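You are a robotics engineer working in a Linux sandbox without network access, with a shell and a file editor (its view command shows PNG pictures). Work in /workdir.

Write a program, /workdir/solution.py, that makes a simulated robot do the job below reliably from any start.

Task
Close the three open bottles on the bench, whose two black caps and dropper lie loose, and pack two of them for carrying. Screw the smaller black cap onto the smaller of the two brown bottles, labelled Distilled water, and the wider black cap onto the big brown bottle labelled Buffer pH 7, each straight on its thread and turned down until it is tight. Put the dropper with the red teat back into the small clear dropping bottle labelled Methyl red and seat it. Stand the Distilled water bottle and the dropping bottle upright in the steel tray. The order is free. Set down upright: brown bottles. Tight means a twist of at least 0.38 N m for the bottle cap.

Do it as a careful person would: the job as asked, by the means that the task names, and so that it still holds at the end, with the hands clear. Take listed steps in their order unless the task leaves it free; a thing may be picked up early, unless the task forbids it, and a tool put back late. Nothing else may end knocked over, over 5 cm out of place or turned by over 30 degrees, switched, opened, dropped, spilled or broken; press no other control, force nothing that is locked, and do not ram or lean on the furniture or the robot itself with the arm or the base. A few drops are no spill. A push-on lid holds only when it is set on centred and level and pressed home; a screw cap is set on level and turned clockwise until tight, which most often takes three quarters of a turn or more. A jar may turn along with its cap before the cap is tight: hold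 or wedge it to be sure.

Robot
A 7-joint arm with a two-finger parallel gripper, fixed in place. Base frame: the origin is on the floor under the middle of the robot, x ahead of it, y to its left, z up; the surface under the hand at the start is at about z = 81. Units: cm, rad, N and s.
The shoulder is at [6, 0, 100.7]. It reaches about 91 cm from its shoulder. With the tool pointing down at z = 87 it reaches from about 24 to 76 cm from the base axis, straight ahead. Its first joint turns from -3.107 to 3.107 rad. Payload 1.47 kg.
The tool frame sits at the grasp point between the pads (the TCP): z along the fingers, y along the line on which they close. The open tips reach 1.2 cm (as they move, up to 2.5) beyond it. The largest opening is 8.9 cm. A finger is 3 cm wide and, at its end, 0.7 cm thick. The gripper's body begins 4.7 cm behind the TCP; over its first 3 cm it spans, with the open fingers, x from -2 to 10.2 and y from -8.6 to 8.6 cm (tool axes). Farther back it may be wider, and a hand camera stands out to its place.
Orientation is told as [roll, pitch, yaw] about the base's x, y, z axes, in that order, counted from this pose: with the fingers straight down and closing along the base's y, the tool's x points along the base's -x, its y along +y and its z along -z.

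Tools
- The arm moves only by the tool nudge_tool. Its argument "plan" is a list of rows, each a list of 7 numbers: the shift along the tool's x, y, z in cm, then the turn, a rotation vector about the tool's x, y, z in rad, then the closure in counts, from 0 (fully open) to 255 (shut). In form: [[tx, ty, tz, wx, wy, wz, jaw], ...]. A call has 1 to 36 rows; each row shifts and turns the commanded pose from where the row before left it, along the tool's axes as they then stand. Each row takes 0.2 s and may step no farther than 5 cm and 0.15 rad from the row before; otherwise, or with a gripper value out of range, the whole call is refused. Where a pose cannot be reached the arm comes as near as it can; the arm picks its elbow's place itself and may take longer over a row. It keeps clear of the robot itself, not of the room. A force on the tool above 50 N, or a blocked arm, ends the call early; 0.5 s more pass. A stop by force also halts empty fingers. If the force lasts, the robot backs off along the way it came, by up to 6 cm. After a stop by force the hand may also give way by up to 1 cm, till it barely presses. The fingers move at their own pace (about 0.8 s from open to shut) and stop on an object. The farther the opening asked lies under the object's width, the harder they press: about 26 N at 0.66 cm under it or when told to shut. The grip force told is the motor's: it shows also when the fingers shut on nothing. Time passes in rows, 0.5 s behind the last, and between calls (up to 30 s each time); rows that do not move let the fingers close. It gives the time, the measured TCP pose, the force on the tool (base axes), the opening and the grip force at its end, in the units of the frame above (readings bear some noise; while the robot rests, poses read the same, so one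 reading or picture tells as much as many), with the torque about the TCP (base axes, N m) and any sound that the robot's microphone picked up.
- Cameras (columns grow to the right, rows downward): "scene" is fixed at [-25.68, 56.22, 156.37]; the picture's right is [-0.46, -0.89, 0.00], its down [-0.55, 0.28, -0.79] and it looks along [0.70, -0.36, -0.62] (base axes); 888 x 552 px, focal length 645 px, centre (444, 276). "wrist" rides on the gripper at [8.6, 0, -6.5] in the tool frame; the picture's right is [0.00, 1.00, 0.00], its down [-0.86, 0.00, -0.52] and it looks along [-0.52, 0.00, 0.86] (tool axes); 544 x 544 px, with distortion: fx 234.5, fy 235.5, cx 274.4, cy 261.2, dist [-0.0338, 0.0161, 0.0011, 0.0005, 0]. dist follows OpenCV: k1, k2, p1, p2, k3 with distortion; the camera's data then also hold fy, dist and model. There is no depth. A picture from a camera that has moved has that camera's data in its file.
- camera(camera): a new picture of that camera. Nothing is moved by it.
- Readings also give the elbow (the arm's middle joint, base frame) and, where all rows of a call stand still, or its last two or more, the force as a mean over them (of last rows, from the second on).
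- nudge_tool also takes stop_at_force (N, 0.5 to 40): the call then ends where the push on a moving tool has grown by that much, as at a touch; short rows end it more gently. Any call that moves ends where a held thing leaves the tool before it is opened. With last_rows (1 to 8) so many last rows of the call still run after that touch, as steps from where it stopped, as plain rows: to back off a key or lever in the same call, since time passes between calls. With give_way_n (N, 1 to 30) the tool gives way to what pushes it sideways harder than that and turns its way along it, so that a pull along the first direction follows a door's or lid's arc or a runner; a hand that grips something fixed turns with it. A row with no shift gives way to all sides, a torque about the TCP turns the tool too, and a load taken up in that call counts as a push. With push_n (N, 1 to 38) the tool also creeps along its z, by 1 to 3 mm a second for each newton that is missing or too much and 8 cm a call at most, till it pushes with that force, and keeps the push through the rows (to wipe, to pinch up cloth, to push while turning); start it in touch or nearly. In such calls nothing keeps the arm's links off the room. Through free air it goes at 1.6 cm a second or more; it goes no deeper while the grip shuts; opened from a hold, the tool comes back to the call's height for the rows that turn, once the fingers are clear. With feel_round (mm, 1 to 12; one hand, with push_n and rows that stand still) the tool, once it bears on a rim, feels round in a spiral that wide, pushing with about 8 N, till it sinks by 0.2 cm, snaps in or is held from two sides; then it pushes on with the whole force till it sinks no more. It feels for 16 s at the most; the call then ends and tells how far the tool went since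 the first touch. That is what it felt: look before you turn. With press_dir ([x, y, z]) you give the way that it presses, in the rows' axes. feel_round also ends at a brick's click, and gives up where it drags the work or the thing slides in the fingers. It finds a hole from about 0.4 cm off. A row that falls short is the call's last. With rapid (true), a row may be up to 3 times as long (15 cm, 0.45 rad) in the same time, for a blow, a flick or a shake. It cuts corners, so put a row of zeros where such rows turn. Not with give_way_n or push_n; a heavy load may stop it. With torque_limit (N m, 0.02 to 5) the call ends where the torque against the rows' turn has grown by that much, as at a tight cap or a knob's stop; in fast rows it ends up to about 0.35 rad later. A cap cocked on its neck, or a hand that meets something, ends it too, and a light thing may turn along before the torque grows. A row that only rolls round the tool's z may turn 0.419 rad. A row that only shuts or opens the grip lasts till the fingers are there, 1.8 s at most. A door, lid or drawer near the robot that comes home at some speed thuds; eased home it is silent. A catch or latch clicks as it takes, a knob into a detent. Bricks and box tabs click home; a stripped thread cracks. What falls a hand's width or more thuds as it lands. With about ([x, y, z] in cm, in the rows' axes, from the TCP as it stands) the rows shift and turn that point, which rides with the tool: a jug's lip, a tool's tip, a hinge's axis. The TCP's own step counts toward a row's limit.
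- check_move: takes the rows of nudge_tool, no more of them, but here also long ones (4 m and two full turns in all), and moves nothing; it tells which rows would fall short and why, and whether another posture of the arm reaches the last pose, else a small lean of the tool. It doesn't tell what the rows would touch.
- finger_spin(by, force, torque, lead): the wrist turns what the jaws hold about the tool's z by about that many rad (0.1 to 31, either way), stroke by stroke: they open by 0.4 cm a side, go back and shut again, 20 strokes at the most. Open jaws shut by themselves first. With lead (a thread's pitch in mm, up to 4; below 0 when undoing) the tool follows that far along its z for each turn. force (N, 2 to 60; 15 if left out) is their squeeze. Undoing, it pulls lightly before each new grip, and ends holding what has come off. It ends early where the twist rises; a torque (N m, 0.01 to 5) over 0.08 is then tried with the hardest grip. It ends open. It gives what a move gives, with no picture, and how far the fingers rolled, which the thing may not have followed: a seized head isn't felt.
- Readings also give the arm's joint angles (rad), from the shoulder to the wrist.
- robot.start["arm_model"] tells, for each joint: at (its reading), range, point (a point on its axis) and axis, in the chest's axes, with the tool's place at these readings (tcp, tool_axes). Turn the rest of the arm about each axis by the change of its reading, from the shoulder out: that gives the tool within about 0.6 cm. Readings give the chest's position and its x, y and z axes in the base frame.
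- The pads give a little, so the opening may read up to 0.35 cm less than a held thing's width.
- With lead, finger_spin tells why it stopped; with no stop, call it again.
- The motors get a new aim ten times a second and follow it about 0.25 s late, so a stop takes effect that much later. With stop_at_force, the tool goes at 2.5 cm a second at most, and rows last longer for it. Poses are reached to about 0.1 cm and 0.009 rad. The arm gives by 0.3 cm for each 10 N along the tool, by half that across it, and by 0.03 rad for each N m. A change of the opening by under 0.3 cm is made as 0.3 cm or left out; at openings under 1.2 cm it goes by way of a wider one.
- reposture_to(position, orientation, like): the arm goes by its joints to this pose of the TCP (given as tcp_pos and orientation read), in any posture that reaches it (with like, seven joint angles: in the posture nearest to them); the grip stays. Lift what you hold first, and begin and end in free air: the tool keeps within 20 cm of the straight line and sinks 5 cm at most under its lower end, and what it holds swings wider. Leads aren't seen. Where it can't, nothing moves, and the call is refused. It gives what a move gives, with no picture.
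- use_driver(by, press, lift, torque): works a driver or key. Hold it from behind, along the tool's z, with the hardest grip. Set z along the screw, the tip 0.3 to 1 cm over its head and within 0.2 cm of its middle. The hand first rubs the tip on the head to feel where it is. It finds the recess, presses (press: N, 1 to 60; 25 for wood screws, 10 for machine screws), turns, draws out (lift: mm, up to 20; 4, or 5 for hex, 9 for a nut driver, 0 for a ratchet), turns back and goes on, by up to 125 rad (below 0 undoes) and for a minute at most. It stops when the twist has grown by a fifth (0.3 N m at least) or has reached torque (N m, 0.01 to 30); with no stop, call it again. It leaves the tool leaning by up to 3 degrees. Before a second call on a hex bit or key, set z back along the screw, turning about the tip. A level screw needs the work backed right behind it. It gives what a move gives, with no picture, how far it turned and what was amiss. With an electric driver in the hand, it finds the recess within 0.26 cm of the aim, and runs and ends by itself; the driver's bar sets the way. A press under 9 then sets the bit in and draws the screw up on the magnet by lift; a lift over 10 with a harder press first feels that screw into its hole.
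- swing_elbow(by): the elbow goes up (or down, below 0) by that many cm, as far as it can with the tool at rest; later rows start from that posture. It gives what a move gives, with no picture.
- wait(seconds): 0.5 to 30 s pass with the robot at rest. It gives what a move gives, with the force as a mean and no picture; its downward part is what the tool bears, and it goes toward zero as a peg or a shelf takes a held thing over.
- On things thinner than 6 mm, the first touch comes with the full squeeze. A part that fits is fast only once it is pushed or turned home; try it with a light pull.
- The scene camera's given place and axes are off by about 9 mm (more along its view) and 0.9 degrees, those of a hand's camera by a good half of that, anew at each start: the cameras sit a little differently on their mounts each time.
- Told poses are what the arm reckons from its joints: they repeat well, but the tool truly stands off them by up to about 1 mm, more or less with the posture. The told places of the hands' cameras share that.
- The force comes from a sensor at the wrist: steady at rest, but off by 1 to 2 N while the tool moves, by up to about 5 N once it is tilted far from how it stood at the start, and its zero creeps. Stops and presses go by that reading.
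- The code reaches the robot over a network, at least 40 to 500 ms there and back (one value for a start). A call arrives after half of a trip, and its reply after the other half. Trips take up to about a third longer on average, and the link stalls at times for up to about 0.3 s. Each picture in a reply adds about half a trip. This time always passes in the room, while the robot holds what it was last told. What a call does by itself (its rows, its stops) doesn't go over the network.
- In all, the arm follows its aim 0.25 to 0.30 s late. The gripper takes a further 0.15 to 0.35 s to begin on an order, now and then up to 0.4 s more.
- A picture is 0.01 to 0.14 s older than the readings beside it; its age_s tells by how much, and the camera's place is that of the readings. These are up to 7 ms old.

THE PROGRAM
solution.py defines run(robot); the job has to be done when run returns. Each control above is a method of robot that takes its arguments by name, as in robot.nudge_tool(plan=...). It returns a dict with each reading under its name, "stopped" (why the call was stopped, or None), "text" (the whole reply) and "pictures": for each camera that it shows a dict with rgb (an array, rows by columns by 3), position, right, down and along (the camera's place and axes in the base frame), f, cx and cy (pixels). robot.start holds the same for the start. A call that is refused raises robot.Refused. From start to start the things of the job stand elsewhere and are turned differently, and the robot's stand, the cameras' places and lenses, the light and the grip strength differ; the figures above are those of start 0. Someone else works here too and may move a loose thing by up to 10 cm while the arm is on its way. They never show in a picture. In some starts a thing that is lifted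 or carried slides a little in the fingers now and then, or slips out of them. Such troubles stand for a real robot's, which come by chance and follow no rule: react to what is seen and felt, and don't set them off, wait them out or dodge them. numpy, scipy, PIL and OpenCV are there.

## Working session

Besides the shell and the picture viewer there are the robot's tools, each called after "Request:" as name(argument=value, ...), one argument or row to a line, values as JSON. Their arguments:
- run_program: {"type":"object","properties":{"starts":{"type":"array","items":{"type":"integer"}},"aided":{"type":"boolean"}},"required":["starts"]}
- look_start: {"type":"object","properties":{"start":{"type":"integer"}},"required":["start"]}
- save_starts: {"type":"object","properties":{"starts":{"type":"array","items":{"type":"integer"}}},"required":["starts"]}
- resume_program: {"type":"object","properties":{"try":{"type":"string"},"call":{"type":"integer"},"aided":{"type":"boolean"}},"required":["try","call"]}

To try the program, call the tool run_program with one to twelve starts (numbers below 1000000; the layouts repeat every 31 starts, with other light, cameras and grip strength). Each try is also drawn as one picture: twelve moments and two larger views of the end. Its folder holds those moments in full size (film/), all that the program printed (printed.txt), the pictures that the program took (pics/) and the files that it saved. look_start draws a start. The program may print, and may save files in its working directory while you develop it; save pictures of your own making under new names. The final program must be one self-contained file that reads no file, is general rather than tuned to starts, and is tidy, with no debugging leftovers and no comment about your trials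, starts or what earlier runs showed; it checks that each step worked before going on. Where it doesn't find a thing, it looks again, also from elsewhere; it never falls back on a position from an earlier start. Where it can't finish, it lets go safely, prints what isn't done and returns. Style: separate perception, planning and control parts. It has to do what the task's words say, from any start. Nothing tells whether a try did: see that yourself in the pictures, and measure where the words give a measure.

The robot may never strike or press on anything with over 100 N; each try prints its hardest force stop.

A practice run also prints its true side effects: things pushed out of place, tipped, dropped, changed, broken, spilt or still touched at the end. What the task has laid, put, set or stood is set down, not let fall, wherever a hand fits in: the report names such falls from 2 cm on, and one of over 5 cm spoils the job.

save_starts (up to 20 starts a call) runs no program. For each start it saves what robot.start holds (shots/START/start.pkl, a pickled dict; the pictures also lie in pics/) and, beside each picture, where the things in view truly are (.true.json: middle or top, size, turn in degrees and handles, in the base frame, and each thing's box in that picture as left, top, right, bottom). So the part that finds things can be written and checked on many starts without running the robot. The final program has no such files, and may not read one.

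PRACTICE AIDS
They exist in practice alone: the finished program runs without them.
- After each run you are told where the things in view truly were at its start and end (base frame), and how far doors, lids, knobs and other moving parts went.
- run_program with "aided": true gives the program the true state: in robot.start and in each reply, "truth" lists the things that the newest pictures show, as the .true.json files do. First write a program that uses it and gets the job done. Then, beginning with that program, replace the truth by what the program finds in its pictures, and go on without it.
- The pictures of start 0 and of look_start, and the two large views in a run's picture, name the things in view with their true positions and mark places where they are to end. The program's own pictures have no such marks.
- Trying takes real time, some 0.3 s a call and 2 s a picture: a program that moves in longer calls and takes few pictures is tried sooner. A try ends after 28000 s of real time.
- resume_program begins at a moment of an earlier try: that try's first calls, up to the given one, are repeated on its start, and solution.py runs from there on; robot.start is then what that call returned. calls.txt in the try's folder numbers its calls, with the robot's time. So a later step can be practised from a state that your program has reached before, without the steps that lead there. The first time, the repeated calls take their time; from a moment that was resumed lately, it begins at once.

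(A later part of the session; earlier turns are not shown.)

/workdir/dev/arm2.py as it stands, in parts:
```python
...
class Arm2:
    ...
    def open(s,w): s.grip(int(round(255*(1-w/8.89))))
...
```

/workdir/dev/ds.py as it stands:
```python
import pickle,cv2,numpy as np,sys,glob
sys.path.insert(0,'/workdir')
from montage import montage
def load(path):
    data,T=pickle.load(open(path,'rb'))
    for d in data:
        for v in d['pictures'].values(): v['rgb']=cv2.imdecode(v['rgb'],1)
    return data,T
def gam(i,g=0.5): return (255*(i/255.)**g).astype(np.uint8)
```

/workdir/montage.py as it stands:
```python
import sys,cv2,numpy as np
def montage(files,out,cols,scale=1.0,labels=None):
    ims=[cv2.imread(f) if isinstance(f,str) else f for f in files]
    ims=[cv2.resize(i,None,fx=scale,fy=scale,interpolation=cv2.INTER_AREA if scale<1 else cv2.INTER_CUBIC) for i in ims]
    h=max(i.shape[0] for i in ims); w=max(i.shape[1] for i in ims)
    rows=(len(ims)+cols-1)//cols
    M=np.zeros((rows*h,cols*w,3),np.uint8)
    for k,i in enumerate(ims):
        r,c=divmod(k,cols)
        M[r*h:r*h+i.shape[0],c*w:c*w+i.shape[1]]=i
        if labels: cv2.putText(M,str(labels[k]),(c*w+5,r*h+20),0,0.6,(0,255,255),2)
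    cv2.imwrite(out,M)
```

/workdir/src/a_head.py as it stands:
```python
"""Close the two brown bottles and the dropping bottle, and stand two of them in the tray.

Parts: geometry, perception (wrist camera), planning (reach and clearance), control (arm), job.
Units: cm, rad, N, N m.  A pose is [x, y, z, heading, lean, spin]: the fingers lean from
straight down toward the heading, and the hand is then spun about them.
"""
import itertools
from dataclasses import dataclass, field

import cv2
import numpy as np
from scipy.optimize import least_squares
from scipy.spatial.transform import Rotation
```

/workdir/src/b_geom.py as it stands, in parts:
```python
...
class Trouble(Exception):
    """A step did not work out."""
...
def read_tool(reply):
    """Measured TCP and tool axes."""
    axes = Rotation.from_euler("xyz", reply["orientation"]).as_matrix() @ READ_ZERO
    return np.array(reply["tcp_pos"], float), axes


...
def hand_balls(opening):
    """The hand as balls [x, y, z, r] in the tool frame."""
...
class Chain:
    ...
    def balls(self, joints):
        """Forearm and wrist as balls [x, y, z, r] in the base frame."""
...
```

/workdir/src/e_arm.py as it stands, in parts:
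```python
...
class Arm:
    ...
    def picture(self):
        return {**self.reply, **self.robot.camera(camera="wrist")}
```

Request:
run_program(
  starts=[31,32,33,35,36,37,38,39,42,44,45,46],
  aided=true,
)

```text
start 31: the program ran to its end; ended at 86 s after 42 calls; force stops 0; side effects: none; picture: runs/022_start31/film.png
truly, at the start (base frame, cm): reagent bottle middle [49.4, 4.8, 90.6], turned -28.0 degrees; reagent bottle middle [25.7, 57.9, 92.3], turned -21.0 degrees; dropping bottle middle [65.5, 16.4, 85.2], turned -77.0 degrees; steel tray top [50.2, 44.6, 81.3], turned -45.0 degrees
truly, at the end (base frame, cm): reagent bottle middle [49.4, 4.8, 90.6], turned -28.0 degrees; dropping bottle middle [65.5, 16.4, 85.2], turned -77.0 degrees; steel tray top [50.2, 44.6, 81.3], turned -45.0 degrees; dropper middle [30.8, 30.8, 82.1], turned -45.0 degrees; bottle cap middle [46.6, 48.1, 82.7], turned -45.0 degrees; steel tray middle [50.2, 44.6, 83.1], turned -45.0 degrees; bottle cap middle [53.0, 41.7, 82.7], turned -45.0 degrees; end cupboard right drawer middle [35.8, 42.8, 63.2], slid to 0.0 (shut 0.0, open 36.0); porcelain pestle middle [51.0, 60.9, 82.3], turned -45.0 degrees; comparison tube middle [70.0, 22.3, 82.0], turned -135.0 degrees; bath beaker middle [39.6, 70.7, 87.3], turned -75.0 degrees
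truly, parts that move: stirrer plate stir dial turns from 0 (shut) to 180 (open) degrees: 0 at the start, 0 to 0 on the way, 0 at the end; stirrer plate heat dial turns from 270 (shut) to 0 (open) degrees: 270 at the start, 270 to 270 on the way, 270 at the end; end cupboard right drawer slides from 0 (shut) to 360 (open) mm: 0 at the start, 0 to 0 on the way, 0 at the end; end socket cover turns from 0 (shut) to 140 (open) degrees: -0 at the start, -0 to -0 on the way, -0 at the end
cap_s -1.6 no clear way for the arm
cap_b -1.6 no clear way for the arm

start 32: the program ran to its end; ended at 85 s after 38 calls; force stops 0; side effects: none; picture: runs/022_start32/film.png
truly, at the start (base frame, cm): reagent bottle middle [49.1, 13.0, 90.6], turned -180.0 degrees; reagent bottle middle [18.7, 62.3, 92.3], turned 84.0 degrees; dropping bottle middle [33.1, 36.6, 85.2], turned 122.0 degrees; steel tray top [46.6, 55.2, 81.3], turned -45.0 degrees
truly, at the end (base frame, cm): reagent bottle middle [49.1, 13.0, 90.6], turned -180.0 degrees; reagent bottle middle [18.7, 62.3, 92.3], turned 84.0 degrees; dropping bottle middle [33.1, 36.6, 85.2], turned 122.0 degrees; steel tray top [46.6, 55.2, 81.3], turned -45.0 degrees; dropper middle [27.3, 41.4, 82.1], turned -45.0 degrees; bottle cap middle [43.1, 58.7, 82.7], turned -45.0 degrees; steel tray middle [46.6, 55.2, 83.1], turned -45.0 degrees; bottle cap middle [49.5, 52.3, 82.7], turned -45.0 degrees; porcelain pestle middle [47.4, 71.5, 82.3], turned -45.0 degrees; comparison tube middle [66.5, 32.9, 82.0], turned -135.0 degrees; bath beaker middle [36.0, 81.3, 87.3], turned -75.0 degrees
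truly, parts that move: stirrer plate heat dial turns from 270 (shut) to 0 (open) degrees: 270 at the start, 270 to 270 on the way, 270 at the end; stirrer plate stir dial turns from 0 (shut) to 180 (open) degrees: 0 at the start, 0 to 0 on the way, 0 at the end
cap_s 0 no clear way for the arm
cap_s -1.6 no clear way for the arm
cap_b 0 no clear way for the arm
cap_b -1.6 no clear way for the arm

start 33: the program ran to its end; ended at 97 s after 42 calls; force stops 0; side effects: none; picture: runs/022_start33/film.png
truly, at the start (base frame, cm): reagent bottle middle [37.3, 40.0, 90.6], turned 180.0 degrees; reagent bottle middle [19.7, 73.5, 92.3], turned -21.0 degrees; dropping bottle middle [55.1, 28.7, 85.2], turned 13.0 degrees; steel tray top [46.6, 55.2, 81.3], turned -45.0 degrees
truly, at the end (base frame, cm): reagent bottle middle [37.3, 40.0, 90.6], turned 180.0 degrees; reagent bottle middle [19.7, 73.5, 92.3], turned -21.0 degrees; dropping bottle middle [55.1, 28.7, 85.2], turned 13.0 degrees; steel tray top [46.6, 55.2, 81.3], turned -45.0 degrees; dropper middle [27.3, 41.4, 82.1], turned -45.0 degrees; bottle cap middle [43.1, 58.7, 82.7], turned -45.0 degrees; steel tray middle [46.6, 55.2, 83.1], turned -45.0 degrees; bottle cap middle [49.5, 52.3, 82.7], turned -45.0 degrees; end cupboard right drawer middle [32.3, 53.4, 63.2], slid to 0.0 (shut 0.0, open 36.0); porcelain pestle middle [47.4, 71.5, 82.3], turned -45.0 degrees; bath beaker middle [36.0, 81.3, 87.3], turned -75.0 degrees
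truly, parts that move: stirrer plate stir dial turns from 0 (shut) to 180 (open) degrees: 0 at the start, 0 to 0 on the way, 0 at the end; stirrer plate heat dial turns from 270 (shut) to 0 (open) degrees: 270 at the start, 270 to 270 on the way, 270 at the end; end cupboard right drawer slides from 0 (shut) to 360 (open) mm: 0 at the start, 0 to 0 on the way, 0 at the end; end socket cover turns from 0 (shut) to 140 (open) degrees: -0 at the start, -0 to -0 on the way, -0 at the end
no view cap_s 0
cap_s -1.6 no clear way for the arm

start 35: the program ran to its end; ended at 90 s after 46 calls; force stops 0; side effects: none; picture: runs/022_start35/film.png
truly, at the start (base frame, cm): reagent bottle middle [41.1, 20.4, 90.6], turned 143.0 degrees; reagent bottle middle [15.8, 69.7, 92.3], turned 95.0 degrees; dropping bottle middle [63.8, 49.8, 85.2], turned 56.0 degrees; steel tray top [46.6, 55.2, 81.3], turned -45.0 degrees
truly, at the end (base frame, cm): reagent bottle middle [41.1, 20.4, 90.6], turned 143.0 degrees; reagent bottle middle [15.8, 69.7, 92.3], turned 95.0 degrees; dropping bottle middle [63.8, 49.8, 85.2], turned 56.0 degrees; steel tray top [46.6, 55.2, 81.3], turned -45.0 degrees; dropper middle [27.3, 41.4, 82.1], turned -45.0 degrees; bottle cap middle [43.1, 58.7, 82.7], turned -45.0 degrees; steel tray middle [46.6, 55.2, 83.1], turned -45.0 degrees; bottle cap middle [49.5, 52.3, 82.7], turned -45.0 degrees; porcelain pestle middle [47.4, 71.5, 82.3], turned -45.0 degrees; comparison tube middle [66.5, 32.9, 82.0], turned -135.0 degrees; bath beaker middle [36.0, 81.3, 87.3], turned -75.0 degrees
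truly, parts that move: stirrer plate heat dial turns from 270 (shut) to 0 (open) degrees: 270 at the start, 270 to 270 on the way, 270 at the end; stirrer plate stir dial turns from 0 (shut) to 180 (open) degrees: 0 at the start, 0 to 0 on the way, 0 at the end; end socket cover turns from 0 (shut) to 140 (open) degrees: -0 at the start, -0 to -0 on the way, -0 at the end

start 36: the program ran to its end; ended at 101 s after 42 calls; force stops 0; side effects: none; picture: runs/022_start36/film.png
truly, at the start (base frame, cm): reagent bottle middle [33.8, 21.7, 90.6], turned -106.0 degrees; reagent bottle middle [12.4, 61.1, 92.3], turned 124.0 degrees; dropping bottle middle [46.9, 5.5, 85.2], turned 51.0 degrees; steel tray top [46.6, 48.1, 81.3], turned -45.0 degrees
truly, at the end (base frame, cm): reagent bottle middle [33.8, 21.7, 90.6], turned -106.0 degrees; reagent bottle middle [12.4, 61.1, 92.3], turned 124.0 degrees; dropping bottle middle [46.9, 5.5, 85.2], turned 51.0 degrees; steel tray top [46.6, 48.1, 81.3], turned -45.0 degrees; dropper middle [27.3, 34.4, 82.1], turned -45.0 degrees; bottle cap middle [43.1, 51.6, 82.7], turned -45.0 degrees; steel tray middle [46.6, 48.1, 83.1], turned -45.0 degrees; bottle cap middle [49.5, 45.3, 82.7], turned -45.0 degrees; porcelain pestle middle [47.4, 64.4, 82.3], turned -45.0 degrees; comparison tube middle [66.5, 25.9, 82.0], turned -135.0 degrees; bath beaker middle [36.0, 74.3, 87.3], turned -75.0 degrees
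truly, parts that move: stirrer plate stir dial turns from 0 (shut) to 180 (open) degrees: 0 at the start, 0 to 0 on the way, 0 at the end; stirrer plate heat dial turns from 270 (shut) to 0 (open) degrees: 270 at the start, 270 to 270 on the way, 270 at the end; end socket cover turns from 0 (shut) to 140 (open) degrees: -0 at the start, -0 to -0 on the way, -0 at the end
cap_s -1.6 no clear way for the arm
cap_b -1.6 no clear way for the arm

start 37: the program ran to its end; ended at 87 s after 42 calls; force stops 0; side effects: none; picture: runs/022_start37/film.png
truly, at the start (base frame, cm): reagent bottle middle [39.9, 18.0, 90.6], turned 69.0 degrees; reagent bottle middle [14.4, 45.0, 92.3], turned 9.0 degrees; dropping bottle middle [63.6, 0.3, 85.2], turned 48.0 degrees; steel tray top [50.2, 44.6, 81.3], turned -45.0 degrees; dropper middle [30.8, 30.8, 82.1], turned -45.0 degrees; bottle cap middle [46.6, 48.1, 82.7], turned -45.0 degrees; steel tray middle [50.2, 44.6, 83.1], turned -45.0 degrees; bottle cap middle [53.0, 41.7, 82.7], turned -45.0 degrees
truly, at the end (base frame, cm): reagent bottle middle [39.9, 18.0, 90.6], turned 69.0 degrees; reagent bottle middle [14.4, 45.0, 92.3], turned 9.0 degrees; dropping bottle middle [63.6, 0.3, 85.2], turned 48.0 degrees; steel tray top [50.2, 44.6, 81.3], turned -45.0 degrees; dropper middle [30.8, 30.8, 82.1], turned -45.0 degrees; bottle cap middle [46.6, 48.1, 82.7], turned -45.0 degrees; steel tray middle [50.2, 44.6, 83.1], turned -45.0 degrees; bottle cap middle [53.0, 41.7, 82.7], turned -45.0 degrees; porcelain pestle middle [51.0, 60.9, 82.3], turned -45.0 degrees; comparison tube middle [70.0, 22.3, 82.0], turned -135.0 degrees; bath beaker middle [39.6, 70.7, 87.3], turned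 -75.0 degrees
truly, parts that move: stirrer plate stir dial turns from 0 (shut) to 180 (open) degrees: 0 at the start, 0 to 0 on the way, 0 at the end; stirrer plate heat dial turns from 270 (shut) to 0 (open) degrees: 270 at the start, 270 to 270 on the way, 270 at the end; end socket cover turns from 0 (shut) to 140 (open) degrees: -0 at the start, -0 to -0 on the way, -0 at the end
cap_s -1.6 no clear way for the arm
cap_b -1.6 no clear way for the arm

start 38: the program ran to its end; ended at 85 s after 42 calls; force stops 0; side effects: none; picture: runs/022_start38/film.png
truly, at the start (base frame, cm): reagent bottle middle [52.5, 9.8, 90.6], turned 148.0 degrees; reagent bottle middle [18.6, 51.2, 92.3], turned 144.0 degrees; dropping bottle middle [30.8, 19.9, 85.2], turned -156.0 degrees; steel tray top [46.6, 48.1, 81.3], turned -45.0 degrees
truly, at the end (base frame, cm): reagent bottle middle [52.5, 9.8, 90.6], turned 148.0 degrees; reagent bottle middle [18.6, 51.2, 92.3], turned 144.0 degrees; dropping bottle middle [30.8, 19.9, 85.2], turned -156.0 degrees; steel tray top [46.6, 48.1, 81.3], turned -45.0 degrees; dropper middle [27.3, 34.4, 82.1], turned -45.0 degrees; bottle cap middle [43.1, 51.6, 82.7], turned -45.0 degrees; steel tray middle [46.6, 48.1, 83.1], turned -45.0 degrees; bottle cap middle [49.5, 45.3, 82.7], turned -45.0 degrees; porcelain pestle middle [47.4, 64.4, 82.3], turned -45.0 degrees; comparison tube middle [66.5, 25.9, 82.0], turned -135.0 degrees; bath beaker middle [36.0, 74.3, 87.3], turned -75.0 degrees
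truly, parts that move: stirrer plate stir dial turns from 0 (shut) to 180 (open) degrees: 0 at the start, 0 to 0 on the way, 0 at the end; stirrer plate heat dial turns from 270 (shut) to 0 (open) degrees: 270 at the start, 270 to 270 on the way, 270 at the end; end socket cover turns from 0 (shut) to 140 (open) degrees: -0 at the start, -0 to -0 on the way, -0 at the end
cap_s -1.6 no clear way for the arm
cap_b -1.6 no clear way for the arm

start 39: the program ran to its end; ended at 91 s after 38 calls; force stops 0; side effects: none; picture: runs/022_start39/film.png
truly, at the start (base frame, cm): reagent bottle middle [42.0, 17.6, 90.6], turned 135.0 degrees; reagent bottle middle [11.6, 51.0, 92.3], turned -69.0 degrees; dropping bottle middle [32.0, 27.4, 85.2], turned -157.0 degrees; steel tray top [46.6, 55.2, 81.3], turned -45.0 degrees; sponge middle [-7.1, 75.0, 82.6]; dropper middle [27.3, 41.4, 82.1], turned -45.0 degrees
truly, at the end (base frame, cm): reagent bottle middle [42.0, 17.6, 90.6], turned 135.0 degrees; reagent bottle middle [11.6, 51.0, 92.3], turned -69.0 degrees; dropping bottle middle [32.0, 27.4, 85.2], turned -157.0 degrees; steel tray top [46.6, 55.2, 81.3], turned -45.0 degrees; dropper middle [27.3, 41.4, 82.1], turned -45.0 degrees; bottle cap middle [43.1, 58.7, 82.7], turned -45.0 degrees; steel tray middle [46.6, 55.2, 83.1], turned -45.0 degrees; bottle cap middle [49.5, 52.3, 82.7], turned -45.0 degrees; porcelain pestle middle [47.4, 71.5, 82.3], turned -45.0 degrees; comparison tube middle [66.5, 32.9, 82.0], turned -135.0 degrees; bath beaker middle [36.0, 81.3, 87.3], turned -75.0 degrees
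truly, parts that move: stirrer plate stir dial turns from 0 (shut) to 180 (open) degrees: 0 at the start, 0 to 0 on the way, 0 at the end
cap_s 0 no clear way for the arm
cap_s -1.6 no clear way for the arm
cap_b 0 no clear way for the arm
cap_b -1.6 no clear way for the arm

start 42: the program ran to its end; ended at 88 s after 40 calls; force stops 0; side effects: none; picture: runs/022_start42/film.png
truly, at the start (base frame, cm): reagent bottle middle [37.1, 17.2, 90.6], turned -112.0 degrees; reagent bottle middle [23.4, 63.6, 92.3], turned -51.0 degrees; dropping bottle middle [32.6, 28.8, 85.2], turned -103.0 degrees; steel tray top [43.1, 51.6, 81.3], turned -45.0 degrees; dropper middle [23.8, 37.9, 82.1], turned -45.0 degrees
truly, at the end (base frame, cm): reagent bottle middle [37.1, 17.2, 90.6], turned -112.0 degrees; reagent bottle middle [23.4, 63.6, 92.3], turned -51.0 degrees; dropping bottle middle [32.6, 28.8, 85.2], turned -103.0 degrees; steel tray top [43.1, 51.6, 81.3], turned -45.0 degrees; dropper middle [23.8, 37.9, 82.1], turned -45.0 degrees; bottle cap middle [39.6, 55.2, 82.7], turned -45.0 degrees; steel tray middle [43.1, 51.6, 83.1], turned -45.0 degrees; bottle cap middle [46.0, 48.8, 82.7], turned -45.0 degrees; porcelain pestle middle [43.9, 67.9, 82.3], turned -45.0 degrees; comparison tube middle [62.9, 29.4, 82.0], turned -135.0 degrees; bath beaker middle [32.5, 77.8, 87.3], turned -75.0 degrees
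truly, parts that move: stirrer plate heat dial turns from 270 (shut) to 0 (open) degrees: 270 at the start, 270 to 270 on the way, 270 at the end; stirrer plate stir dial turns from 0 (shut) to 180 (open) degrees: 0 at the start, 0 to 0 on the way, 0 at the end
cap_s -1.6 no clear way for the arm
cap_b 0 no clear way for the arm
cap_b -1.6 no clear way for the arm

start 44: the program ran to its end; ended at 104 s after 44 calls; force stops 0; side effects: none; picture: runs/022_start44/film.png
truly, at the start (base frame, cm): reagent bottle middle [26.7, 20.7, 90.6], turned -161.0 degrees; reagent bottle middle [10.8, 57.5, 92.3], turned 31.0 degrees; dropping bottle middle [62.4, 34.4, 85.2], turned -75.0 degrees; steel tray top [39.6, 48.1, 81.3], turned -45.0 degrees; dropper middle [20.2, 34.4, 82.1], turned -45.0 degrees
truly, at the end (base frame, cm): reagent bottle middle [26.7, 20.7, 90.6], turned -161.0 degrees; reagent bottle middle [10.8, 57.5, 92.3], turned 31.0 degrees; dropping bottle middle [62.4, 34.4, 85.2], turned -75.0 degrees; steel tray top [39.6, 48.1, 81.3], turned -45.0 degrees; dropper middle [20.2, 34.4, 82.1], turned -45.0 degrees; bottle cap middle [36.0, 51.6, 82.7], turned -45.0 degrees; steel tray middle [39.6, 48.1, 83.1], turned -45.0 degrees; bottle cap middle [42.4, 45.3, 82.7], turned -45.0 degrees; end cupboard right drawer middle [25.2, 46.3, 63.2], slid to 0.0 (shut 0.0, open 36.0); porcelain pestle middle [40.3, 64.4, 82.3], turned -45.0 degrees; comparison tube middle [59.4, 25.8, 82.0], turned -135.0 degrees; bath beaker middle [29.0, 74.3, 87.3], turned -75.0 degrees
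truly, parts that move: stirrer plate heat dial turns from 270 (shut) to 0 (open) degrees: 270 at the start, 270 to 270 on the way, 270 at the end; stirrer plate stir dial turns from 0 (shut) to 180 (open) degrees: 0 at the start, 0 to 0 on the way, 0 at the end; end socket cover turns from 0 (shut) to 140 (open) degrees: -0 at the start, -0 to -0 on the way, -0 at the end; end cupboard right drawer slides from 0 (shut) to 360 (open) mm: 0 at the start, 0 to 0 on the way, 0 at the end
no view dropper 0

start 45: the program ran to its end; ended at 98 s after 44 calls; force stops 0; side effects: none; picture: runs/022_start45/film.png
truly, at the start (base frame, cm): reagent bottle middle [24.5, 25.1, 90.6], turned -70.0 degrees; reagent bottle middle [11.6, 66.8, 92.3], turned -25.0 degrees; dropping bottle middle [62.9, 36.8, 85.2], turned -103.0 degrees; steel tray top [39.6, 48.1, 81.3], turned -45.0 degrees; dropper middle [20.2, 34.4, 82.1], turned -45.0 degrees
truly, at the end (base frame, cm): reagent bottle middle [24.5, 25.1, 90.6], turned -70.0 degrees; reagent bottle middle [11.6, 66.8, 92.3], turned -25.0 degrees; dropping bottle middle [62.9, 36.8, 85.2], turned -103.0 degrees; steel tray top [39.6, 48.1, 81.3], turned -45.0 degrees; dropper middle [20.2, 34.4, 82.1], turned -45.0 degrees; bottle cap middle [36.0, 51.6, 82.7], turned -45.0 degrees; steel tray middle [39.6, 48.1, 83.1], turned -45.0 degrees; bottle cap middle [42.4, 45.3, 82.7], turned -45.0 degrees; porcelain pestle middle [40.3, 64.4, 82.3], turned -45.0 degrees; comparison tube middle [59.4, 25.8, 82.0], turned -135.0 degrees; bath beaker middle [29.0, 74.3, 87.3], turned -75.0 degrees
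truly, parts that move: stirrer plate stir dial turns from 0 (shut) to 180 (open) degrees: 0 at the start, 0 to 0 on the way, 0 at the end; stirrer plate heat dial turns from 270 (shut) to 0 (open) degrees: 270 at the start, 270 to 270 on the way, 270 at the end; end socket cover turns from 0 (shut) to 140 (open) degrees: -0 at the start, -0 to -0 on the way, -0 at the end
no view dropper 0

start 46: the program ran to its end; ended at 119 s after 46 calls; force stops 0; side effects: none; picture: runs/022_start46/film.png
truly, at the start (base frame, cm): reagent bottle middle [47.7, 16.1, 90.6], turned 56.0 degrees; reagent bottle middle [11.2, 48.9, 92.3], turned -131.0 degrees; dropping bottle middle [55.4, -0.7, 85.2], turned 69.0 degrees; steel tray top [46.6, 48.1, 81.3], turned -45.0 degrees
truly, at the end (base frame, cm): reagent bottle middle [47.7, 16.1, 90.6], turned 56.0 degrees; reagent bottle middle [11.2, 48.9, 92.3], turned -131.0 degrees; dropping bottle middle [55.4, -0.7, 85.2], turned 69.0 degrees; steel tray top [46.6, 48.1, 81.3], turned -45.0 degrees; dropper middle [27.3, 34.4, 82.1], turned -45.0 degrees; bottle cap middle [43.1, 51.6, 82.7], turned -45.0 degrees; steel tray middle [46.6, 48.1, 83.1], turned -45.0 degrees; bottle cap middle [49.5, 45.3, 82.7], turned -45.0 degrees; porcelain pestle middle [47.4, 64.4, 82.3], turned -45.0 degrees; comparison tube middle [66.5, 25.9, 82.0], turned -135.0 degrees; bath beaker middle [36.0, 74.3, 87.3], turned -75.0 degrees
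truly, parts that move: stirrer plate stir dial turns from 0 (shut) to 180 (open) degrees: 0 at the start, 0 to 0 on the way, 0 at the end; stirrer plate heat dial turns from 270 (shut) to 0 (open) degrees: 270 at the start, 270 to 270 on the way, 270 at the end; end socket cover turns from 0 (shut) to 140 (open) degrees: -0 at the start, -0 to -0 on the way, -0 at the end
```

```bash
cd /workdir && python - <<'EOF'
exec(open('dev/ds.py').read())
ims=[];lab=[]
for f in sorted(glob.glob('runs/022_start*/data.pkl')):
    data,T=load(f); i=data[1]['pictures']['wrist']['rgb']
    ims.append(i[:330,:,::-1].copy()); lab.append(f[14:16]+' f%.0f'%data[1]['pictures']['wrist']['f'])
    print(f,i.shape,np.median(i[60:200].reshape(-1,3),0),np.median(i[490:,200:350].reshape(-1,3),0),data[1]['pictures']['wrist']['dist'])
montage(ims,'view/a.png',3,1.0,lab)
EOF
```

```text
runs/022_start31/data.pkl (544, 544, 3) [34. 34. 34.] [178. 180. 179.] [-0.0338  0.0161  0.0011  0.0005  0.    ]
runs/022_start32/data.pkl (544, 544, 3) [30. 28. 26.] [180. 174. 167.] [-0.0338  0.0161  0.0011  0.0005  0.    ]
runs/022_start33/data.pkl (544, 544, 3) [38. 36. 36.] [191. 190. 189.] [-0.0338  0.0161  0.0011  0.0005  0.    ]
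runs/022_start35/data.pkl (544, 544, 3) [34. 33. 32.] [196. 192. 186.] [-0.0338  0.0161  0.0011  0.0005  0.    ]
runs/022_start36/data.pkl (544, 544, 3) [48. 45. 43.] [231. 228. 220.] [-0.0338  0.0161  0.0011  0.0005  0.    ]
runs/022_start37/data.pkl (544, 544, 3) [49. 47. 46.] [178. 175. 172.] [-0.0338  0.0161  0.0011  0.0005  0.    ]
runs/022_start38/data.pkl (544, 544, 3) [47. 47. 48.] [197. 198. 201.] [-0.0338  0.0161  0.0011  0.0005  0.    ]
runs/022_start39/data.pkl (544, 544, 3) [28. 28. 28.] [170. 174. 173.] [-0.0338  0.0161  0.0011  0.0005  0.    ]
runs/022_start42/data.pkl (544, 544, 3) [39. 36. 34.] [217. 209. 200.] [-0.0338  0.0161  0.0011  0.0005  0.    ]
runs/022_start44/data.pkl (544, 544, 3) [33. 31. 30.] [202. 197. 191.] [-0.0338  0.0161  0.0011  0.0005  0.    ]
runs/022_start45/data.pkl (544, 544, 3) [26. 26. 26.] [170. 171. 171.] [-0.0338  0.0161  0.0011  0.0005  0.    ]
runs/022_start46/data.pkl (544, 544, 3) [39. 38. 38.] [160. 156. 152.] [-0.0338  0.0161  0.0011  0.0005  0.    ]
```

View /workdir/view/a.png

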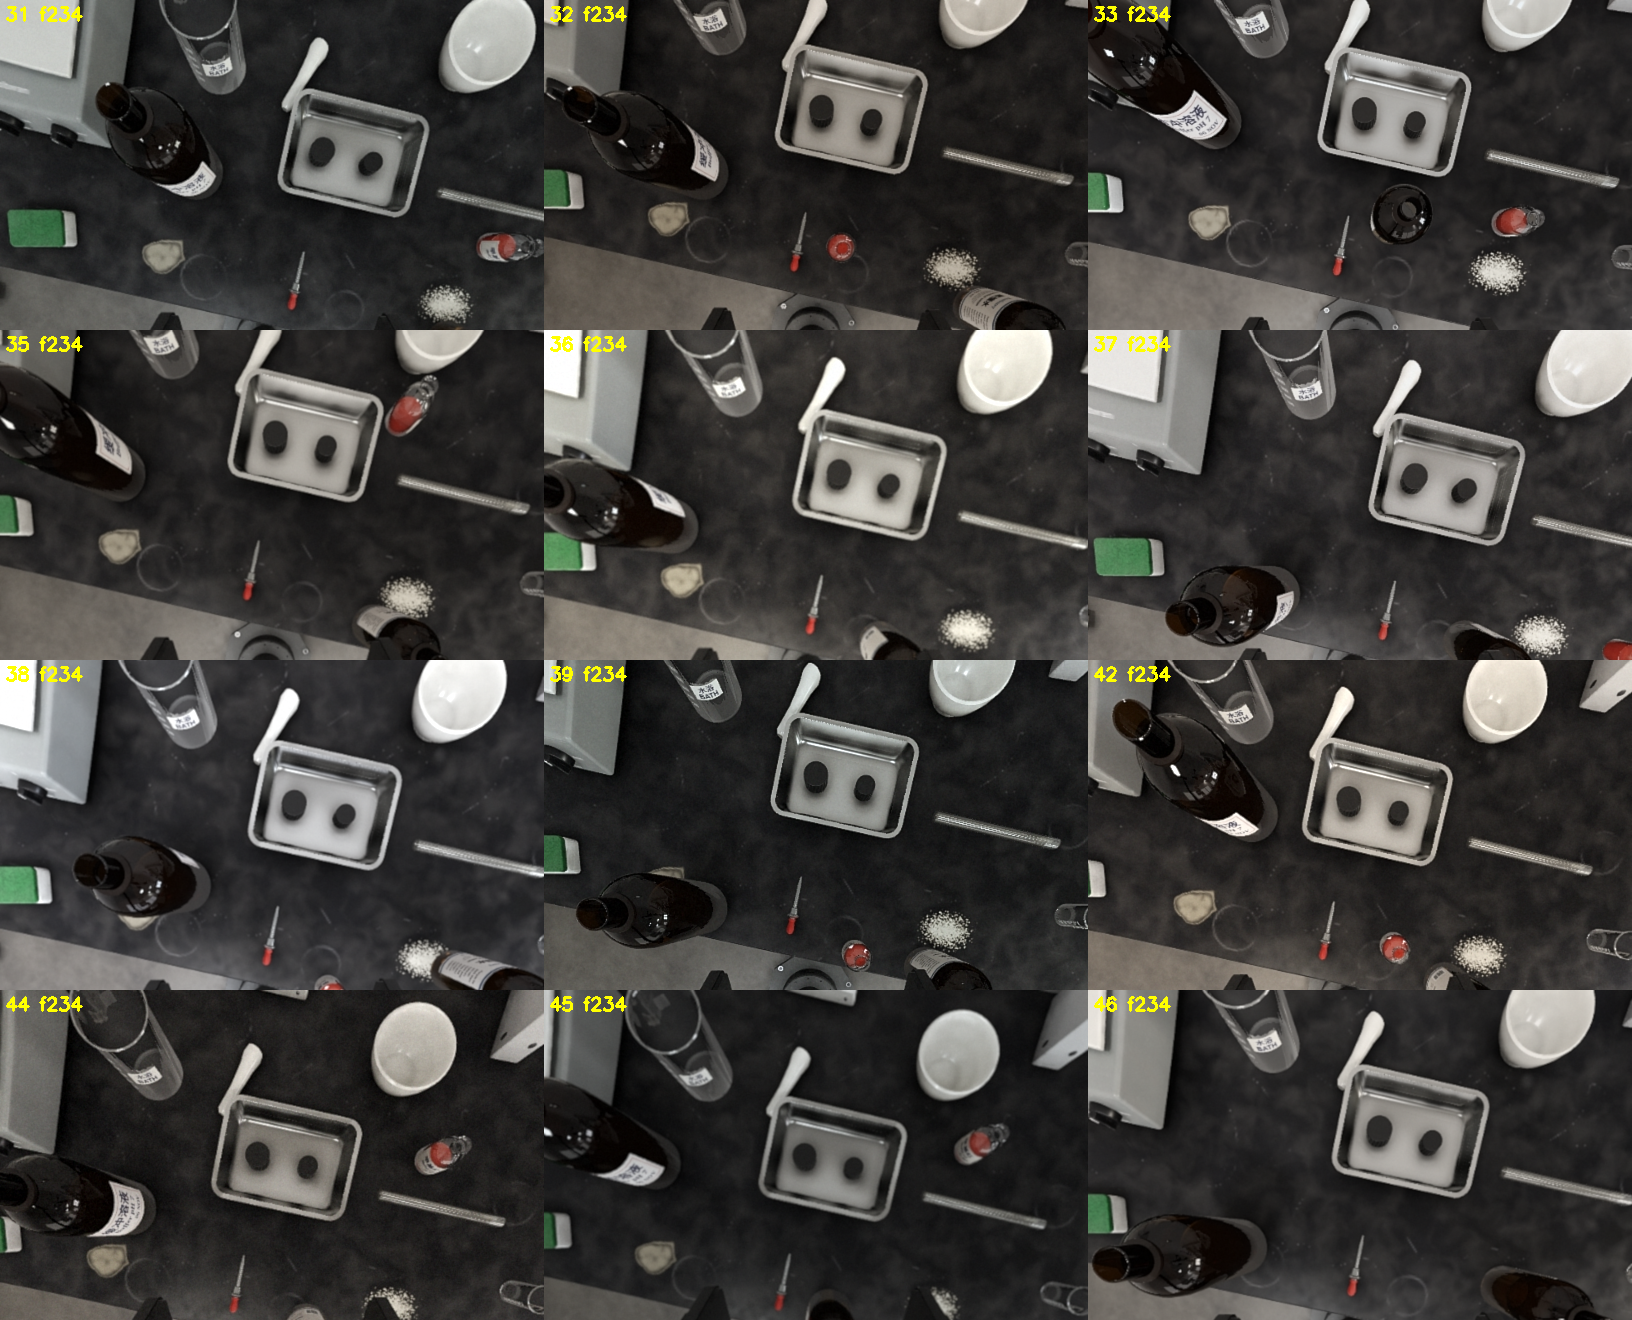

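```bash
cd /workdir/src && cat > c1_view.py <<'EOF'

# ======================================================================================
# Perception
# ======================================================================================

BENCH_GUESS = 81.0
WORK_AREA = (-20.0, -30.0, 90.0, 90.0)      # x, y from; x, y to


def floor_grid(area, step):
    """Points [x, y] of a grid over an area, as rows (y) by columns (x)."""
    return np.stack(np.meshgrid(np.arange(area[0], area[2], step), np.arange(area[1], area[3], step)), axis=-1)


def at_height(points, z):
    return np.concatenate([points, np.broadcast_to(z, points.shape[:-1])[..., None]], axis=-1)


def blur(image, sigma):
    return cv2.GaussianBlur(image, (0, 0), sigma)


class View:
    """A wrist picture with its camera; `mount` corrects the told camera (turn, shift, focal scale)."""

    def __init__(self, reply, mount, load=np.zeros((0, 4))):
        self.told = reply["pictures"]["wrist"]
        self.tcp, self.tool = read_tool(reply)
        self.remount(mount)
        rgb = self.told["rgb"].astype(np.float32)
        rgb *= 190.0 / np.median(rgb[-50:, 200:350].reshape(-1, 3), axis=0)      # the hand's body is white
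        self.colour = np.log(rgb + 10.0)
        self.grey = self.colour.mean(axis=2)
        self.free = self.mask_hand(np.vstack([hand_balls(reply["width"]), load]))

    def remount(self, mount):
        told = np.array([self.told["right"], self.told["down"], self.told["along"]])
        self.axes = Rotation.from_rotvec(mount[:3]).as_matrix() @ told
        self.place = np.array(self.told["position"]) + mount[3:6] @ told
        self.focal = np.array([self.told["f"], self.told.get("fy", self.told["f"])]) * (1 + mount[6])
        self.centre = np.array([self.told["cx"], self.told["cy"]])

    def mask_hand(self, balls):
        """1 where the picture shows the room, 0 where the hand or its load is in the way."""
        free = np.ones(self.grey.shape, np.float32)
        free[int(0.81 * len(free)):] = 0
        for ball in balls[balls[:, 2] > -7]:
            centre = self.tcp + self.tool @ ball[:3]
            size = self.focal[0] * (ball[3] + 0.8) / np.linalg.norm(centre - self.place)
            cv2.circle(free, tuple(int(v) for v in self.pixels(centre)), int(1.15 * size), 0, -1)
        return free

    def distort(self, flat):
        k1, k2, p1, p2, k3 = self.told.get("dist", np.zeros(5))
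        x, y = flat[..., 0], flat[..., 1]
        rr = x * x + y * y
        radial = 1 + rr * (k1 + rr * (k2 + rr * k3))
        return np.stack([x * radial + 2 * p1 * x * y + p2 * (rr + 2 * x * x),
                         y * radial + p1 * (rr + 2 * y * y) + 2 * p2 * x * y], axis=-1)

    def pixels(self, points):
        seen = (points - self.place) @ self.axes.T
        flat = np.clip(seen[..., :2] / np.maximum(seen[..., 2:], 1e-3), -2.0, 2.0)
        return self.distort(flat) * self.focal + self.centre

    def on_plane(self, pixels, z):
        """Where the rays of these pixels meet the level z."""
        flat = bent = (pixels - self.centre) / self.focal
        for _ in range(4):
            flat = flat + bent - self.distort(flat)
        rays = at_height(flat, 1.0) @ self.axes
        return self.place[:2] + rays[..., :2] * (z - self.place[2]) / rays[..., 2:]

    @staticmethod
    def read(image, pixels):
        """Image values at pixels; zero outside the picture."""
        count, shape = pixels[..., 0].size, pixels.shape[:-1] + image.shape[2:]
        places = np.resize(pixels.astype(np.float32), (count // 1024 + 1, 1024, 2))
        values = cv2.remap(image, places, None, cv2.INTER_LINEAR)
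        return values.reshape((-1,) + image.shape[2:])[:count].reshape(shape)

    def sees(self, pixels):
        return self.read(self.free, pixels) > 0.99


def bench_matches(views, bench, reach):
    """Pixel pairs that show the same patch of the bench top in two views."""
    step, half = 0.16, 14
    grid = at_height(floor_grid(WORK_AREA, step), bench)
    maps = []
    for view in views:
        pixels = view.pixels(grid)
        grey = view.read(view.grey, pixels)
        near = np.linalg.norm(grid - view.place, axis=2) < 1.7 * (view.place[2] - bench)
        usable = cv2.erode((view.sees(pixels) & near).astype(np.uint8), np.ones((2 * half + 9,) * 2, np.uint8))
        maps.append((np.clip(blur(grey, 1.0) - blur(grey, 5.0), -0.08, 0.08), usable))
    matches, wide = [], half + reach
    for i, j in itertools.combinations(range(len(views)), 2):
        both = (maps[i][1] & maps[j][1])[wide:-wide:2 * half, wide:-wide:2 * half]
        found = []
        for row, col in np.argwhere(both) * 2 * half + wide:
            fit = cv2.matchTemplate(maps[j][0][row - wide:row + wide + 1, col - wide:col + wide + 1],
                                    maps[i][0][row - half:row + half + 1, col - half:col + half + 1],
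                                    cv2.TM_CCOEFF_NORMED)
            r, c = np.unravel_index(np.argmax(fit), fit.shape)
            if fit[r, c] > 0.6 and 0 < r < 2 * reach and 0 < c < 2 * reach:
                shift = np.array([c + peak_offset(*fit[r, c - 1:c + 2]), r + peak_offset(*fit[r - 1:r + 2, c])])
                found.append((grid[row, col], grid[row, col] + np.r_[(shift - reach) * step, 0.0]))
        if found:
            found = np.array(found)
            matches.append((i, views[i].pixels(found[:, 0]), j, views[j].pixels(found[:, 1])))
    return matches


def peak_offset(before, peak, after):
    return 0.5 * (after - before) / np.maximum(2 * peak - before - after, 1e-9)


def calibrate(views):
    """The camera's true mount and the bench height that make the views agree on the bench top."""
    spread = np.array([0.01, 0.01, 0.01, 0.5, 0.5, 0.5, 0.005, 0.5])
    first = values = np.r_[np.zeros(7), BENCH_GUESS]

    def misfit(values, matches):
        for view in views:
            view.remount(values)
        gaps = [views[i].on_plane(a, values[7]) - views[j].on_plane(b, values[7]) for i, a, j, b in matches]
        return np.r_[np.concatenate(gaps).ravel(), 0.1 * (values - first) / spread]

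    for reach, scale in ((18, 0.4), (5, 0.1), (4, 0.06)):
        matches = bench_matches(views, values[7], reach)
        if sum(len(match[1]) for match in matches) < 30:
            raise Trouble("the camera could not be calibrated")
        values = least_squares(misfit, values, args=(matches,), loss="cauchy", f_scale=scale, x_scale=spread).x
        residual = misfit(values, matches)
    calibrate.info = (len(residual) // 2, np.median(np.abs(residual)))
    return values[:7], float(values[7])

EOF
cd /workdir && cat > dev/t_cal.py <<'EOF'
exec(open('dev/ds.py').read())
exec(''.join(open('src/'+f).read() for f in('a_head.py','b_geom.py','c1_view.py')))
import time
np.set_printoptions(precision=3,suppress=True,linewidth=150)
cal={}
for f in sorted(glob.glob('runs/02[012]_start*/data.pkl')):
    data,T=load(f); t=time.time()
    views=[View(d,np.zeros(7)) for d in data if d['tag']=='survey']
    m,b=calibrate(views); cal[f]=(m,b)
    print(f[5:16],np.degrees(m[:3]),m[3:],'%.2f'%b,calibrate.info,'%.1fs'%(time.time()-t))
pickle.dump(cal,open('dev/cal.pkl','wb'))
EOF
python dev/t_cal.py
```

```text
020_start3/ [ 0.101 -0.14   0.117] [-0.136 -0.087 -0.398 -0.001] 81.05 (1228, np.float64(0.04259037760049722)) 4.3s
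020_start9/ [-0.214  0.083 -0.621] [ 0.534  0.129 -0.342  0.003] 81.05 (1111, np.float64(0.059893172257620364)) 3.9s
021_start10 [ 0.194 -0.121  0.056] [-0.115  0.161  0.366  0.002] 81.03 (1197, np.float64(0.05405254974361995)) 4.7s
022_start31 [ 0.079 -0.03   0.279] [-0.092  0.019 -0.165  0.001] 81.10 (1311, np.float64(0.04852087242455205)) 4.8s
022_start32 [-0.075  0.687  0.505] [-0.147  0.084 -0.614  0.   ] 81.04 (1310, np.float64(0.04460079753571122)) 3.9s
022_start33 [-0.732  0.18   0.137] [-0.202 -0.08  -0.015  0.004] 80.90 (1231, np.float64(0.03777850478258671)) 3.6s
022_start35 [0.412 0.298 0.291] [ 0.232  0.207 -0.239  0.001] 81.16 (1428, np.float64(0.04857468457851688)) 3.6s
022_start36 [ 0.292 -0.027  0.151] [ 0.063 -0.257  0.058  0.   ] 81.00 (1391, np.float64(0.0404253229390239)) 3.4s
022_start37 [0.203 0.094 0.401] [-0.353 -0.189  0.649  0.001] 80.97 (1280, np.float64(0.03600514374490871)) 3.5s
022_start38 [ 0.204  0.336 -0.549] [ 0.214 -0.295 -0.062  0.003] 81.17 (1253, np.float64(0.08755633495854198)) 3.7s
022_start39 [-0.388  0.107 -0.218] [ 0.131 -0.039 -1.318  0.003] 80.98 (1239, np.float64(0.05767543831037614)) 3.8s
022_start42 [-0.207 -0.579 -0.158] [ 0.486 -0.086 -0.329  0.002] 80.97 (1404, np.float64(0.04487049582550817)) 3.5s
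022_start44 [0.174 0.103 0.003] [ 0.436  0.191 -0.045  0.003] 81.02 (1022, np.float64(0.091038090119401)) 3.6s
022_start45 [-0.043 -0.04   0.516] [ 0.148  0.704 -0.725 -0.002] 81.08 (1481, np.float64(0.05198396233513236)) 3.8s
022_start46 [-0.061 -0.593 -0.426] [ 0.156 -0.011  1.454  0.001] 81.03 (1165, np.float64(0.03290759486202788)) 3.5s
```

```bash
cd /workdir && cat > dev/t_side.py <<'EOF'
exec(open('dev/ds.py').read())
exec(''.join(open('src/'+f).read() for f in('a_head.py','b_geom.py','c1_view.py')))
np.set_printoptions(precision=3,suppress=True,linewidth=150)
f='runs/021_start10/data.pkl'; data,T=load(f); m,b=pickle.load(open('dev/cal.pkl','rb'))[f]
out=[]
for d in data:
    v=View(d,m); print(d['tag'],(np.array(v.told['position'])-v.tcp)@v.tool)
    if d['tag']=='survey': continue
    c=T[d['tag']]['c']; e=c[:2]-v.place[:2]; D=np.linalg.norm(e); e/=D; n=np.array([e[1],-e[0]])
    H={'buffer':24,'water':21,'vial':10.5}[d['tag']]; res=H/800
    a,z=np.meshgrid(np.arange(-.27*H,.27*H,res),H-0.5-np.arange(800)*res)
    # tangent-corrected
    s=a/D; P=np.dstack([c[0]+n[0]*a*np.sqrt(1-s*s)-e[0]*a*s,c[1]+n[1]*a*np.sqrt(1-s*s)-e[1]*a*s,81+z])
    im=cv2.remap(gam(v.told['rgb'],.5),v.pixels(P).astype(np.float32),None,cv2.INTER_CUBIC)[:,:,::-1].copy()
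    for k in range(0,int(H)):
        y=int((H-0.5-k)/res); im[y,::10]=(0,255,0); cv2.putText(im,str(k),(2,y),0,.45,(0,255,0),1)
    for k in range(-6,7):
        x=int((k+.27*H)/res)
        if 0<=x<im.shape[1]: im[::10,x]=(0,255,0)
    cv2.putText(im,'cam h %.1f D %.1f'%(v.place[2]-81,D),(60,15),0,.5,(0,255,255),1); out.append(im)
montage(out,'view/a.png',5,0.92)
EOF
python dev/t_side.py
```

```text
survey [ 8.603 -0.041 -6.467]
survey [ 8.606 -0.038 -6.504]
survey [ 8.585 -0.011 -6.504]
survey [ 8.591 -0.019 -6.478]
survey [ 8.602  0.075 -6.487]
survey [ 8.599  0.004 -6.48 ]
survey [ 8.632 -0.095 -6.413]
buffer [ 8.599  0.046 -6.51 ]
buffer [ 8.582  0.062 -6.536]
buffer [ 8.598 -0.032 -6.498]
buffer [ 8.642 -0.043 -6.492]
water [ 8.603  0.01  -6.491]
water [ 8.623 -0.033 -6.504]
water [ 8.639  0.01  -6.495]
water [ 8.655 -0.015 -6.479]
vial [ 8.615 -0.026 -6.502]
vial [ 8.654 -0.043 -6.446]
```

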